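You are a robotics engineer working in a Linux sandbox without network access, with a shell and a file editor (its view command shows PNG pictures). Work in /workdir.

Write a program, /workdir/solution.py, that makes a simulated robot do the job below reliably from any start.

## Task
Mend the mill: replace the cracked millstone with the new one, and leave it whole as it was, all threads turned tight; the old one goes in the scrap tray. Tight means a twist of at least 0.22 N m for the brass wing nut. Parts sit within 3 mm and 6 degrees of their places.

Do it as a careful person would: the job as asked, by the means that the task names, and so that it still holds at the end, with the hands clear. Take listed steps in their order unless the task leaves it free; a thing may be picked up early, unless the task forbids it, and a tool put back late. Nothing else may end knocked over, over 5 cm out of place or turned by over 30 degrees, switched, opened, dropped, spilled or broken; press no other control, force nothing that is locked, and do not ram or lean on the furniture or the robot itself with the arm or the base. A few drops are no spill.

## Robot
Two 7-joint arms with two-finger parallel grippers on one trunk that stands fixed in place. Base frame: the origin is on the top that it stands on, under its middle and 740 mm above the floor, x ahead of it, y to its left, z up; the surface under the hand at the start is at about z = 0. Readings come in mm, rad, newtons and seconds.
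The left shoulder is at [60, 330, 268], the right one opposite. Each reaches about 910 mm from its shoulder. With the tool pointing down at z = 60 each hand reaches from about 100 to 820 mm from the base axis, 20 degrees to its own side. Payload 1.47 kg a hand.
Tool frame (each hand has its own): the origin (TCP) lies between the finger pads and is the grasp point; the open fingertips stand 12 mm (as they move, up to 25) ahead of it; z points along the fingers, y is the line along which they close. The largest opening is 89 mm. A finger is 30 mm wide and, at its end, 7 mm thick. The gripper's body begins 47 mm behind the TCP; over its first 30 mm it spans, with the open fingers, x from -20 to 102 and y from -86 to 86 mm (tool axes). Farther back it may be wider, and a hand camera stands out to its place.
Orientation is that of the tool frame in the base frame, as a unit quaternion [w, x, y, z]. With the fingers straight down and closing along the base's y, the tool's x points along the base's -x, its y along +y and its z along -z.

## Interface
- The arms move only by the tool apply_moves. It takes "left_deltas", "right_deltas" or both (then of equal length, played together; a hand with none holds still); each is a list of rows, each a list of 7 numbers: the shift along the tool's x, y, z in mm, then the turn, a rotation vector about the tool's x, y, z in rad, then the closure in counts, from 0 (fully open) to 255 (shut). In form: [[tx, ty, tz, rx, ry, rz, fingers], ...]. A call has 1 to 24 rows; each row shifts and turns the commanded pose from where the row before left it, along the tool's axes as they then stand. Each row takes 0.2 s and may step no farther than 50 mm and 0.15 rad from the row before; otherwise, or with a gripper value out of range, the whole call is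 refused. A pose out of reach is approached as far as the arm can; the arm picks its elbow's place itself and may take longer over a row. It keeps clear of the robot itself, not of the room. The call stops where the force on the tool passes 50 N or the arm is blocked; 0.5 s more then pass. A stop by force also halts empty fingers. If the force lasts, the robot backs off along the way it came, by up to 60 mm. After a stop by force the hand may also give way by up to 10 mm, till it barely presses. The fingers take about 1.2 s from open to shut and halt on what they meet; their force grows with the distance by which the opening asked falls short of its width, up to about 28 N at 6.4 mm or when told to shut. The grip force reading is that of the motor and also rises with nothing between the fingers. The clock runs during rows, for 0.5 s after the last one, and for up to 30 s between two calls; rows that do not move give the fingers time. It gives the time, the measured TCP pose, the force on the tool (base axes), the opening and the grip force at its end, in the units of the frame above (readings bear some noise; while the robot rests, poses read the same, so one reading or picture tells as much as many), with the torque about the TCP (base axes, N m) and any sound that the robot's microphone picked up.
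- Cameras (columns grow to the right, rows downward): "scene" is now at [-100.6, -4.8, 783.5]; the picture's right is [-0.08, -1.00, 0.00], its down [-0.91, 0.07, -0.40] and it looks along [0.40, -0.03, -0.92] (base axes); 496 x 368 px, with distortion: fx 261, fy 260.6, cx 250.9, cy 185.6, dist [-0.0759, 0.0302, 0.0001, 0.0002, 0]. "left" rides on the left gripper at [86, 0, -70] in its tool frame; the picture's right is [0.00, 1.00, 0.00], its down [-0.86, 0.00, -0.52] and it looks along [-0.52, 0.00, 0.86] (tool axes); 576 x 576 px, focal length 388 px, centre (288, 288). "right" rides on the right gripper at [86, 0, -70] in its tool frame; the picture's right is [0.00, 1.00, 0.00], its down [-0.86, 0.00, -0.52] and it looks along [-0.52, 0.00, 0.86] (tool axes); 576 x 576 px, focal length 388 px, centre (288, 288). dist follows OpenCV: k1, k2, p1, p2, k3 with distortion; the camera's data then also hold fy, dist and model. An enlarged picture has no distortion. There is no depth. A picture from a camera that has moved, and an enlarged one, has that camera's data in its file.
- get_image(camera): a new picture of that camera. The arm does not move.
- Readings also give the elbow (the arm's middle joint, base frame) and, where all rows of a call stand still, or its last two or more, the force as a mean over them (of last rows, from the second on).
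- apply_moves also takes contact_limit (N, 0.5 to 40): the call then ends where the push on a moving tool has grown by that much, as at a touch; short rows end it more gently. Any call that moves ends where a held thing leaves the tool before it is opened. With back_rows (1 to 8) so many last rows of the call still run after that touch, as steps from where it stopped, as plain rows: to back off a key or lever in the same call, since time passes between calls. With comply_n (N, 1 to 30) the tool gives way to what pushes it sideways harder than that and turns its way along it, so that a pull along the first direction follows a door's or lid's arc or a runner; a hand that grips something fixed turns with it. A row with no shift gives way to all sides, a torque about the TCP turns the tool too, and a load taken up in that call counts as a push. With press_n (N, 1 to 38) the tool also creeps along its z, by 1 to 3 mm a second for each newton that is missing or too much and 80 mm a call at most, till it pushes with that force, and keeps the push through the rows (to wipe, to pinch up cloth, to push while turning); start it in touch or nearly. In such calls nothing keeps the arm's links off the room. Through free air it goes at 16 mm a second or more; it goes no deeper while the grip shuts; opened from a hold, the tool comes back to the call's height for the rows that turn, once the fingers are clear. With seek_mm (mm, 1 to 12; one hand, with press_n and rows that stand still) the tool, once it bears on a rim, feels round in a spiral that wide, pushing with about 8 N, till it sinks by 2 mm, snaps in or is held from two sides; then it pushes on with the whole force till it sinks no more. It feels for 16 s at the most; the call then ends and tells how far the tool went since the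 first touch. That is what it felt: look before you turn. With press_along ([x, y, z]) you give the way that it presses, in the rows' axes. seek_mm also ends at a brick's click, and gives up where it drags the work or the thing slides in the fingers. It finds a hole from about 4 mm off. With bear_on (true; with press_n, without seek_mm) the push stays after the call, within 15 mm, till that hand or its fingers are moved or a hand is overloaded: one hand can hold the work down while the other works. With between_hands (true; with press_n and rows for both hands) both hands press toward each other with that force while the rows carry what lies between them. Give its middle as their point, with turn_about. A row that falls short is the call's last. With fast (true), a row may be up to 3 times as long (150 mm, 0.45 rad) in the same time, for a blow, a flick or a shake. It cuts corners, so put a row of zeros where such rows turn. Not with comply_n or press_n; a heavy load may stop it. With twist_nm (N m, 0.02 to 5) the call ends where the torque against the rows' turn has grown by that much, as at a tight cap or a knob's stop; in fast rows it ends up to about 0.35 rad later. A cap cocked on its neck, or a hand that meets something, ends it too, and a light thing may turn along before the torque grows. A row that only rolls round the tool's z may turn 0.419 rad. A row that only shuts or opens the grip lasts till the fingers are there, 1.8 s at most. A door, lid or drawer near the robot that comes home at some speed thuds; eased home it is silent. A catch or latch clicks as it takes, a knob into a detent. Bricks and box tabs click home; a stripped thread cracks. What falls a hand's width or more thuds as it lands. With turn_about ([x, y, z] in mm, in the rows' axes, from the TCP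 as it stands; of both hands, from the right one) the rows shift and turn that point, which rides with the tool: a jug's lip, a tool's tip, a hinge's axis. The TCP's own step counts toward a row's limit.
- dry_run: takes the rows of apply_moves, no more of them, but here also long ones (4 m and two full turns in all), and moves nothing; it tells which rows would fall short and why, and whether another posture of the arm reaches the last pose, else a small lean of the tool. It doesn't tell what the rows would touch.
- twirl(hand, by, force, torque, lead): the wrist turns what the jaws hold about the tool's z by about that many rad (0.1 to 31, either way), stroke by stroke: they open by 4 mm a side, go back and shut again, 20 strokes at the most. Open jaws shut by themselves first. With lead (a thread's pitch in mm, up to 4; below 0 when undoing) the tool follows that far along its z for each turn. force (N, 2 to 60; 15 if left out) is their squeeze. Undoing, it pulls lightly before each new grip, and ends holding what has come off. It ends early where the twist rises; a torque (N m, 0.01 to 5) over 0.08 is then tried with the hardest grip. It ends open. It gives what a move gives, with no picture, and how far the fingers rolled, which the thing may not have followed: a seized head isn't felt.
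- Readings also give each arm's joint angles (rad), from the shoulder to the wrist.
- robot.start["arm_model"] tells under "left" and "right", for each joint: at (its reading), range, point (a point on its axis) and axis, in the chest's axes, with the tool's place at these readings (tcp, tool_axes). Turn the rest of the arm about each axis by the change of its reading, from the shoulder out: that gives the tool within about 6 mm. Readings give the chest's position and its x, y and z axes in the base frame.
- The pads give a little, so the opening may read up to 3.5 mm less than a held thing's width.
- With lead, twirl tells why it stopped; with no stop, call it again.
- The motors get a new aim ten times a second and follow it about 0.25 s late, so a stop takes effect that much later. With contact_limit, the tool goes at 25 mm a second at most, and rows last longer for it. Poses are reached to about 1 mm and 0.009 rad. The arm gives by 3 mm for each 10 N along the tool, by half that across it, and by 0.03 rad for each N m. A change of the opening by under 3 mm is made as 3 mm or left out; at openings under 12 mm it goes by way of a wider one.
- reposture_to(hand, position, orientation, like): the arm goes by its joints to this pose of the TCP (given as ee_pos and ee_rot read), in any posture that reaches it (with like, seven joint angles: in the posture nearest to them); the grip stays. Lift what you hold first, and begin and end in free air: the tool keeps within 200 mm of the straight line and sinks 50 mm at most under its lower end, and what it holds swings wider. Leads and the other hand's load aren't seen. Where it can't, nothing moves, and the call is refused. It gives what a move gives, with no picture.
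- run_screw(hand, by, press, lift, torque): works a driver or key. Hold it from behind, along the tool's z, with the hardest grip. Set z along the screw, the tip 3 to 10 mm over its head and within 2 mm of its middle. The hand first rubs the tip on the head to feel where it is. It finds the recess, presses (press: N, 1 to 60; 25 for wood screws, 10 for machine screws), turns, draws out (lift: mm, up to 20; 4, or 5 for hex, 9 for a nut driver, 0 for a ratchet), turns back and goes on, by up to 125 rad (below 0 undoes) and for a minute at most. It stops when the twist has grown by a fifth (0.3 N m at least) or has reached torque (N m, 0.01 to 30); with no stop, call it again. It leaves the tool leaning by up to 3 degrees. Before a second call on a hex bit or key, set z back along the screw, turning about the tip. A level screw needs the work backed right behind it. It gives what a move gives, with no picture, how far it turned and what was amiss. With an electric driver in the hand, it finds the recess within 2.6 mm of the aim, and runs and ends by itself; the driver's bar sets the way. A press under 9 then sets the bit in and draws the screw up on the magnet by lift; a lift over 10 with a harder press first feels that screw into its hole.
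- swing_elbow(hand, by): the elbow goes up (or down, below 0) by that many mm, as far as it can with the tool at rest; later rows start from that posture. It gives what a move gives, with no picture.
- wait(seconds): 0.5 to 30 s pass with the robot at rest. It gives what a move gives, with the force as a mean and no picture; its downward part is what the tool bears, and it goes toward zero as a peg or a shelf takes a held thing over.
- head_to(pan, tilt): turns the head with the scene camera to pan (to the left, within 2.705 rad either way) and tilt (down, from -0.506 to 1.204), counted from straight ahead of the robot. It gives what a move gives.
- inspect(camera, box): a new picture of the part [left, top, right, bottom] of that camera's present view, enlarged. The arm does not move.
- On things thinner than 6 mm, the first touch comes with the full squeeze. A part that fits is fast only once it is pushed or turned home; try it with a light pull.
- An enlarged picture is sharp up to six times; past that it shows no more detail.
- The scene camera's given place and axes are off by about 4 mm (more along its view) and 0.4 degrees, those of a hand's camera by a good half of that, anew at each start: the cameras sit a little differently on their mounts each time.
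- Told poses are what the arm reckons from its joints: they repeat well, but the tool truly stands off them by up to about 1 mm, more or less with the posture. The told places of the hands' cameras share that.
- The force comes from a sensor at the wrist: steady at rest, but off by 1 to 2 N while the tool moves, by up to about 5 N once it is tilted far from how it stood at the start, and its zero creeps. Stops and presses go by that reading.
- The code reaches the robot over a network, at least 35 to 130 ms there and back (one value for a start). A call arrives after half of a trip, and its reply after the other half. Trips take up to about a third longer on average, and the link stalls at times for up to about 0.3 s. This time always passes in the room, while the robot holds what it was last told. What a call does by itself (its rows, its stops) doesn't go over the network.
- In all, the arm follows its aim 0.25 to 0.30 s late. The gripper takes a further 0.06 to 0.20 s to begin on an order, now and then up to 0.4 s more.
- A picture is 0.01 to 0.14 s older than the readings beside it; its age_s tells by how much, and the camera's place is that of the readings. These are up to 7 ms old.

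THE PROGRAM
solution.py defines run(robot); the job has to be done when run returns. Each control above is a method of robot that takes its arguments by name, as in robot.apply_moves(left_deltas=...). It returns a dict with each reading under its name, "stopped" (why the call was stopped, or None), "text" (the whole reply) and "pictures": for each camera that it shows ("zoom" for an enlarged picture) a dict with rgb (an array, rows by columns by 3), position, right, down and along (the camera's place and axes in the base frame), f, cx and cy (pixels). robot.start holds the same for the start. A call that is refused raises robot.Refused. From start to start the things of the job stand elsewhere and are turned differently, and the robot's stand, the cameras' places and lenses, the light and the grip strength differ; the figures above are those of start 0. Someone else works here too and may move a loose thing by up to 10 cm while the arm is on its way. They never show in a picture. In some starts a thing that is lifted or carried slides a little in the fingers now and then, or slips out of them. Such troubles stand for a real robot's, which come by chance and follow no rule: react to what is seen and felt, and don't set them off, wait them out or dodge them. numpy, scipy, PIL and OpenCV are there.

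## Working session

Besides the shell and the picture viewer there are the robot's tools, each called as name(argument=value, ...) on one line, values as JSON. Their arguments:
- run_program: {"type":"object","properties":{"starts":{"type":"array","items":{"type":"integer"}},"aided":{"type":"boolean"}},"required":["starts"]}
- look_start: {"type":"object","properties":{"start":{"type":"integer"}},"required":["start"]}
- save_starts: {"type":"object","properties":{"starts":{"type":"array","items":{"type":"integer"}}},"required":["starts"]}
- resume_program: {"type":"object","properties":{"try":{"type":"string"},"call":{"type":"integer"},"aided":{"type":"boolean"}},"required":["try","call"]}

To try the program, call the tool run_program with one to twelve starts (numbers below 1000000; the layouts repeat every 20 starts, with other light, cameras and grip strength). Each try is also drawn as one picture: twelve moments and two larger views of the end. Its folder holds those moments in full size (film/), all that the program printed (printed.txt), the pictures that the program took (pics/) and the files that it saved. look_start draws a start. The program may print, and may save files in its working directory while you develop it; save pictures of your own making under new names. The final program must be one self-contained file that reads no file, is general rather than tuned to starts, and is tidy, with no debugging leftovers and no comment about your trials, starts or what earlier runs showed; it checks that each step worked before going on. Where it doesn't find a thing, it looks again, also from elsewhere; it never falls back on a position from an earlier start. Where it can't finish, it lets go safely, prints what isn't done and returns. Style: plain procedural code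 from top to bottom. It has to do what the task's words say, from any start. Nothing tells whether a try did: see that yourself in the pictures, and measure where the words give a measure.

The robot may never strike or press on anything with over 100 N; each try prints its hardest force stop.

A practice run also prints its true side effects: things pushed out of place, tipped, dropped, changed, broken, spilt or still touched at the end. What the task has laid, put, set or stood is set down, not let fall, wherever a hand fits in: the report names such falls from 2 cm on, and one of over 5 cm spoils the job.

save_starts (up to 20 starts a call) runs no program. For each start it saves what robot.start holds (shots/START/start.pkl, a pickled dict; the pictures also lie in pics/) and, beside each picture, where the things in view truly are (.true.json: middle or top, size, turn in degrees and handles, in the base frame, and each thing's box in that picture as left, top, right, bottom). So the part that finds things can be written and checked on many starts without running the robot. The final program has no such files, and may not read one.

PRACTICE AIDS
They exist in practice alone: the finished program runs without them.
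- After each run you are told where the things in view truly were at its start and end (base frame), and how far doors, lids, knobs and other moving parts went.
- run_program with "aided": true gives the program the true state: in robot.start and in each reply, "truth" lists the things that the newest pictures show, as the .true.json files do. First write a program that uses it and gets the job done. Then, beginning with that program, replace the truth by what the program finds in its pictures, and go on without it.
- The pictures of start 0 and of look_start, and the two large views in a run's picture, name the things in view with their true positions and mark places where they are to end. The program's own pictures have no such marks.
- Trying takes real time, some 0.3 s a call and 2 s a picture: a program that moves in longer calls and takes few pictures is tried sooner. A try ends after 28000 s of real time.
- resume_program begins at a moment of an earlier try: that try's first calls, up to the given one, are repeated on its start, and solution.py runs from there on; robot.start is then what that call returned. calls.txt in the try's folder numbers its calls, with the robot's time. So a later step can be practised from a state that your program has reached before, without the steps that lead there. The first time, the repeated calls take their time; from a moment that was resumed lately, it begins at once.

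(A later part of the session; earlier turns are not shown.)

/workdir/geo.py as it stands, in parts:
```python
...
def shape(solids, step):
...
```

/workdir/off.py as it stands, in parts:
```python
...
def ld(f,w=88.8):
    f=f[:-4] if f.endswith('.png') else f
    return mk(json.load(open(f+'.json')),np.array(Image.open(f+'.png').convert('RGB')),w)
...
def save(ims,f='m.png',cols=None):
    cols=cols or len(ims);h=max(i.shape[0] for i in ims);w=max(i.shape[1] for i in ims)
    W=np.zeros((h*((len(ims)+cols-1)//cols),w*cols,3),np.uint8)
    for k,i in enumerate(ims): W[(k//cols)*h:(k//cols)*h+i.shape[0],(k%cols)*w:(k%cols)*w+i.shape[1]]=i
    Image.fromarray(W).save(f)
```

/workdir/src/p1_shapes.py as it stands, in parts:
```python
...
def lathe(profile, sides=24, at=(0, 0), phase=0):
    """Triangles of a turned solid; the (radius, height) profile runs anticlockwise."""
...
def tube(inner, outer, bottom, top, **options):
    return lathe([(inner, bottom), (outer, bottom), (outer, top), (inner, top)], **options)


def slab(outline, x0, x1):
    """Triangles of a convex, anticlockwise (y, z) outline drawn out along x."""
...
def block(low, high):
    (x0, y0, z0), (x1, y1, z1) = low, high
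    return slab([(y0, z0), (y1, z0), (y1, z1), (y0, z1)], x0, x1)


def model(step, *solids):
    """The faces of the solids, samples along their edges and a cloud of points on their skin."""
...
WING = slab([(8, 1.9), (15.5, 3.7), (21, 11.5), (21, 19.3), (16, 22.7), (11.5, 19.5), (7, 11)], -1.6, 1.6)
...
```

View /workdir/m.png

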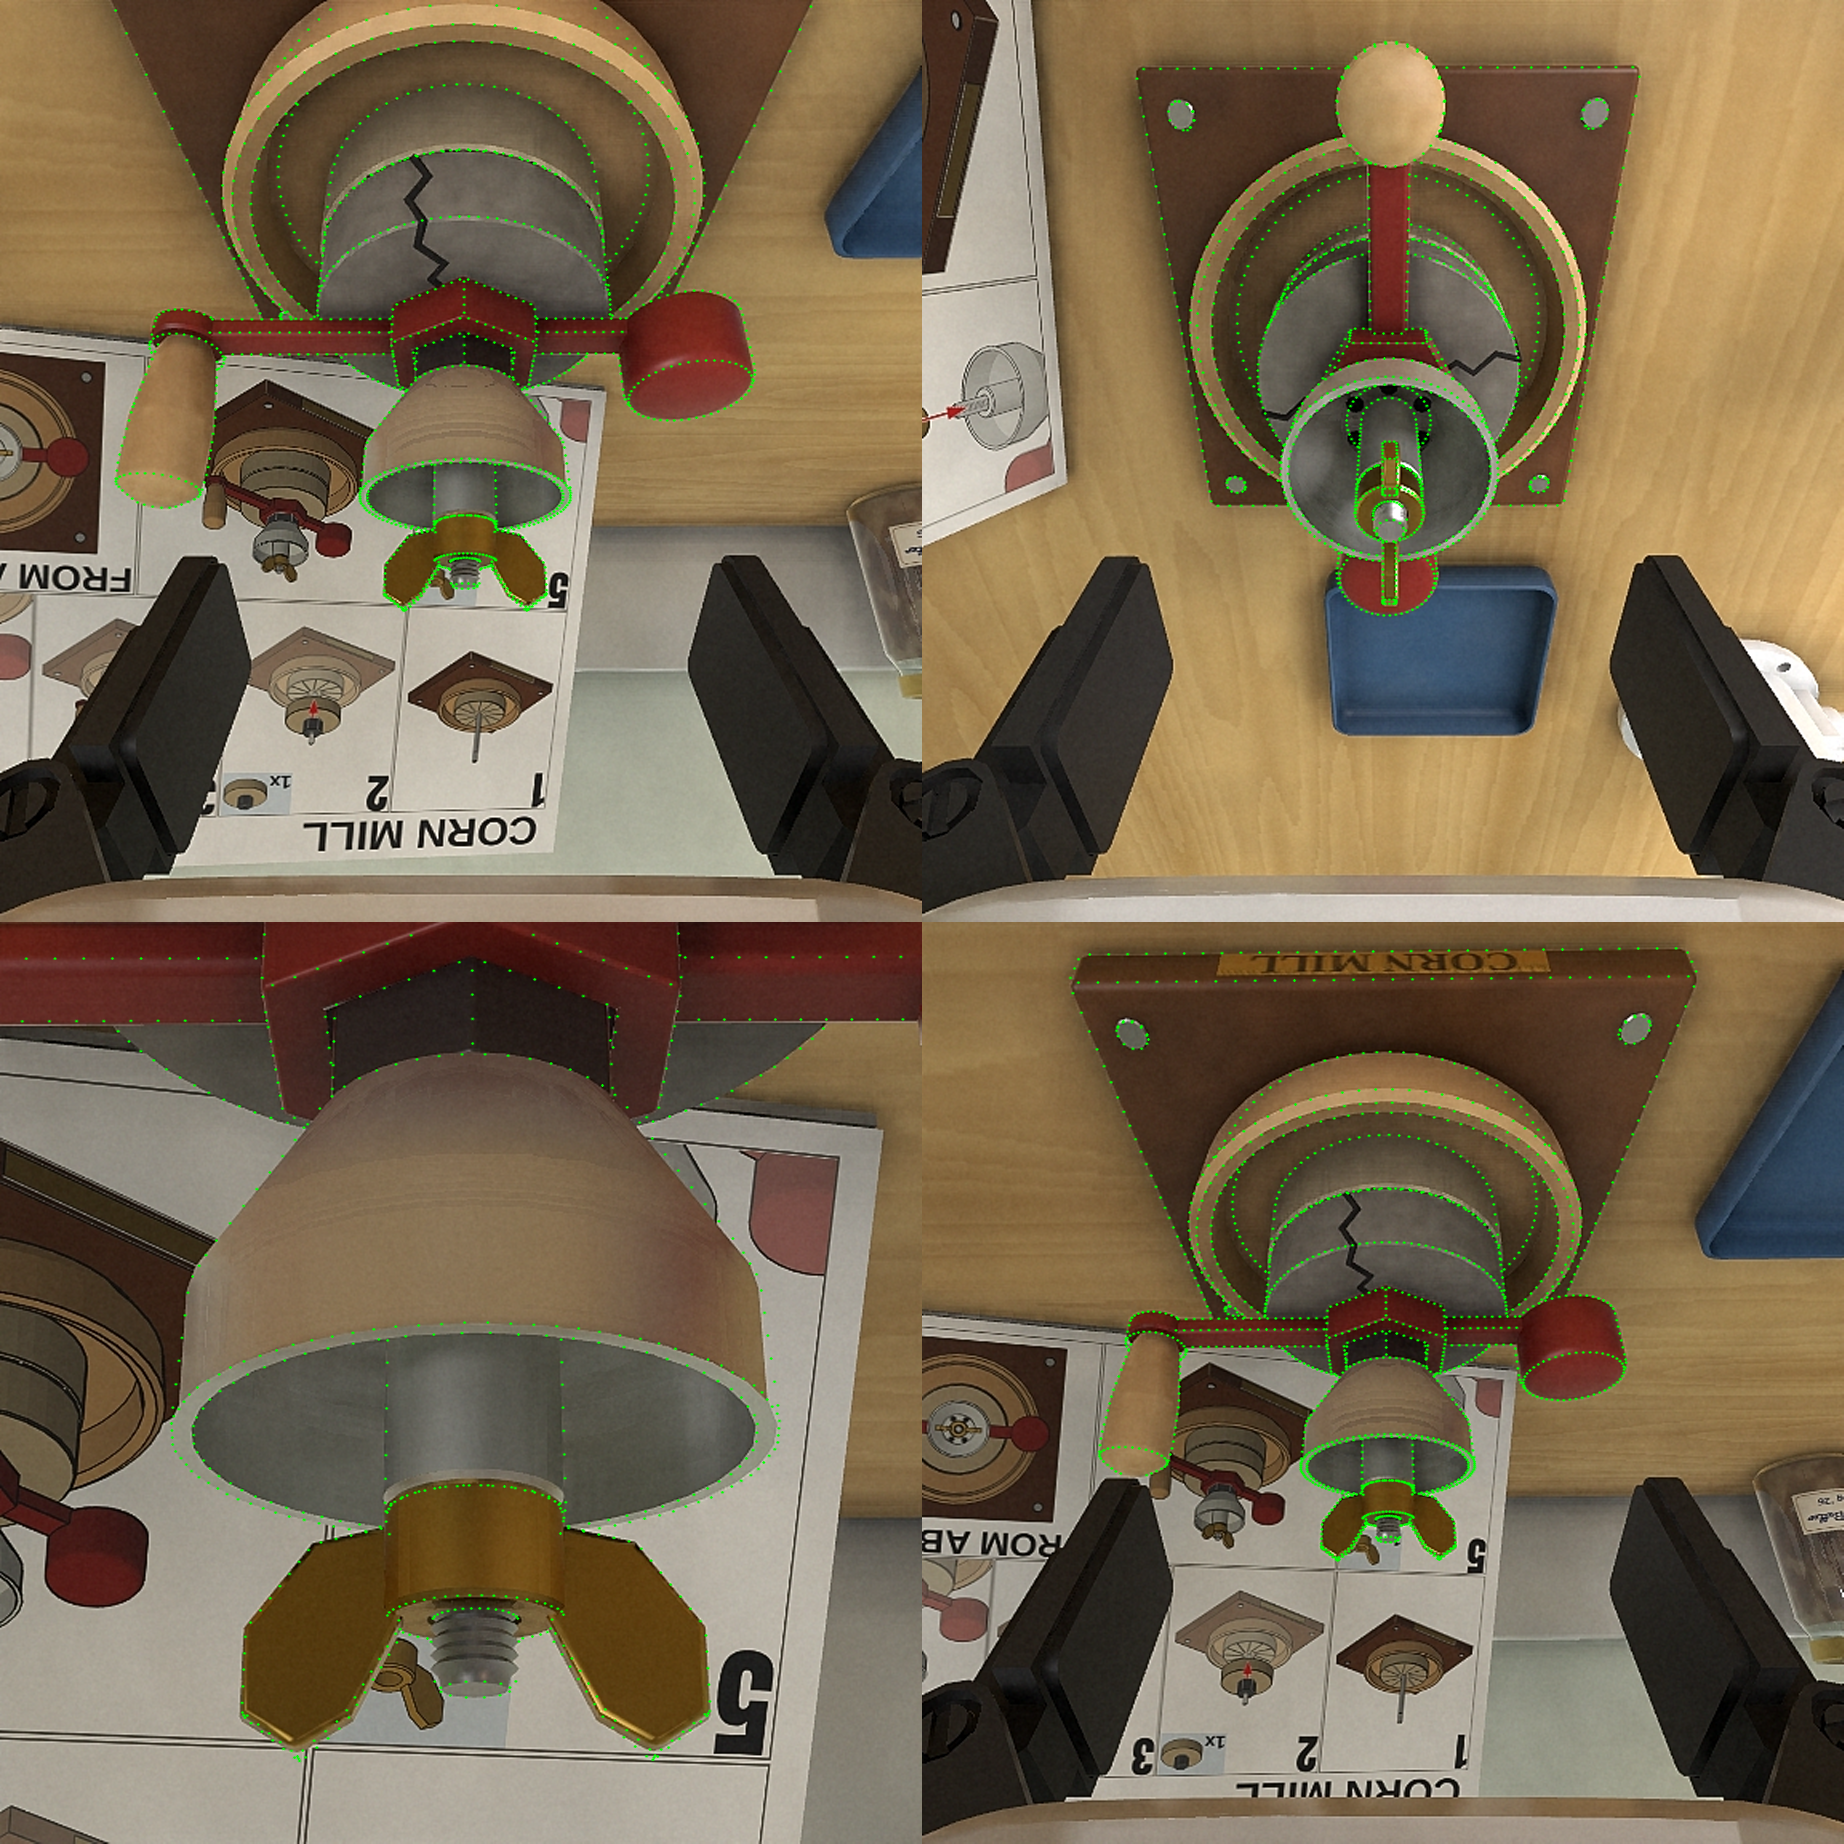

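```bash
cd /workdir; python - <<'E'
s=open('src/p1_shapes.py').read()
a=s.index('WING = ');b=s.index('SEAT = ')
s=s[:a]+'''WING = slab([(8, 2.4), (14.9, 4), (20.8, 11.9), (20.8, 19.4), (15.9, 22.6), (11.8, 19.9), (6.9, 11.8)], -1.6, 1.6)
STONE = model(3, tube(0, 45, 0, 23.4, sides=40), tube(0, 16.1, 23.4, 47.7, sides=6), tube(0, 4.7, 47, 47.8, sides=12))
MODELS = {
    "mill": model(6, block((-89.7, -94.5, 0), (89.7, 94.5, 16.3)), tube(0, 45, 30.3, 55.9, sides=40),
                  lathe([(0, 17.6), (67.8, 17.6), (76.1, 48.1), (73, 50.1), (68, 48.1), (62, 30.3), (0, 30.3)], 48),
                  lathe([(0, 55), (4, 55), (4, 159.7), (3.3, 161.2), (0, 161.2)], 12),
                  *[tube(0, 4.8, 18, 19.3, sides=10, at=(x, y)) for x in (-75, 75) for y in (-80, 80)]),
    "tray": model(5, lathe([(0, 0), (91.5, 0), (91.5, 21), (86.3, 21), (86.3, 4), (0, 4)], 4, phase=45)),
    "old stone": STONE,
    "new stone": STONE,
    "crank": model(3, tube(17.2, 24.15, 0, 13.8, sides=6), block((-5.8, -78, 0), (5.8, -21, 6)),
                   block((-5.8, 21, 0), (5.8, 52, 6)), tube(0, 10.8, 0, 9.3, sides=16, at=(0, -85)),
                   lathe([(0, 0), (18.5, 0), (18.5, 20.8), (17.4, 23.4), (15, 24.6), (0, 24.6)], 24, (0, 67)),
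                   lathe([(0, 9), (8.5, 9), (11.1, 30), (11.5, 46), (10.5, 53), (7, 57), (0, 58.2)], 16, (0, -85))),
    "hopper": model(2.5, lathe([(4.7, 0), (16.7, 0), (28.1, 19.8), (28.8, 33.9), (26.9, 33.9), (26.9, 20),
                                (14, 2.5), (8.45, 2.5), (8.45, 40), (4.7, 40)])),
    "nut": model(1.5, tube(4, 8.35, 0, 10.7, sides=16), WING, WING * [-1, -1, 1]),
}
'''+s[b:]
open('src/p1_shapes.py','w').write(s)
E
cat > t8.py <<'E'
from off import *
def tints(rgb):
    t=np.log(cv2.GaussianBlur(rgb,(0,0),0.8).astype(np.float32)+8)
    t=np.stack([t[...,1],t[...,0]-t[...,1],t[...,1]-t[...,2]],-1)
    wood=(t[...,0]>4.3)&(abs(t[...,1]-0.22)<0.14)&(abs(t[...,2]-0.5)<0.3)
    m=np.median(t[wood],0);print(m,wood.mean())
    return (t-m).transpose(2,0,1)
ims=[]
import sys
fs=sys.argv[1:]
for f in fs:
    p=ld(f);l,r,y=tints(p['rgb'])
    o=np.zeros_like(p['rgb'])
    o[(abs(r)<0.09)&(abs(y)<0.2)&(l>-0.9)]=(90,70,40)
    o[(y<-0.22)&(r<-0.06)&(l>-0.9)&(l<0.35)]=(180,180,180)
    o[(y<-0.25)&(r<-0.06)&(l<-0.7)]=(0,160,0)
    o[(y>0.4)&(r<0.3)]=(255,255,0)
    o[(r>0.55)]=(255,0,0)
    o[(r<-0.45)&(y<-0.6)]=(0,0,255)
    ims+=[cv2.resize(i,(470,470*i.shape[0]//i.shape[1])) for i in (p['rgb'],o)]
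save(ims,cols=4)
E
ls runs/012_start2/pics runs/012_start7/pics runs/012_start5/pics| grep png | tr '\n' ' '
```

```text
000_left.png 000_right.png 000_scene.png 001_scene.png 092_left.png 098_left.png 103_left.png 113_left.png 117_left.png 125_scene.png 127_left.png 130_left.png 135_left.png 140_right.png 146_right.png 154_right.png 157_right.png 161_left.png 168_left.png 171_left.png 175_left.png 178_left.png 181_left.png 187_left.png 190_left.png 193_left.png 197_left.png 202_left.png 206_left.png 277_left.png 000_left.png 000_right.png 000_scene.png 001_scene.png 091_left.png 097_left.png 102_left.png 112_left.png 116_left.png 124_scene.png 126_left.png 129_left.png 133_left.png 139_right.png 145_right.png 150_right.png 153_right.png 158_left.png 165_left.png 168_left.png 171_left.png 174_left.png 177_left.png 183_left.png 186_left.png 190_left.png 193_left.png 198_left.png 199_scene.png 000_left.png 000_right.png 000_scene.png 001_scene.png 091_left.png 097_left.png 098_scene.png 
```

```bash
cd /workdir; python t8.py runs/012_start2/pics/{125_scene,140_right,161_left,181_left,193_left}.png runs/012_start7/pics/{098_scene,097_left}.png runs/012_start5/pics/{199_scene,198_left,158_left}.png
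```

```text
[4.71 0.2  0.36] 0.35047773492286116
[4.91 0.17 0.38] 0.7334707754629629
[5.05 0.22 0.39] 0.5979094328703703
[4.86 0.21 0.41] 0.8011278694058642
[4.88 0.22 0.4 ] 0.6606143904320988
[4.61 0.23 0.39] 0.35011066795231416
[5.   0.18 0.42] 0.7284945264274691
[4.81 0.27 0.47] 0.4167415410238429
[5.1  0.17 0.46] 0.8412302276234568
[5.18 0.17 0.44] 0.6041304976851852
```

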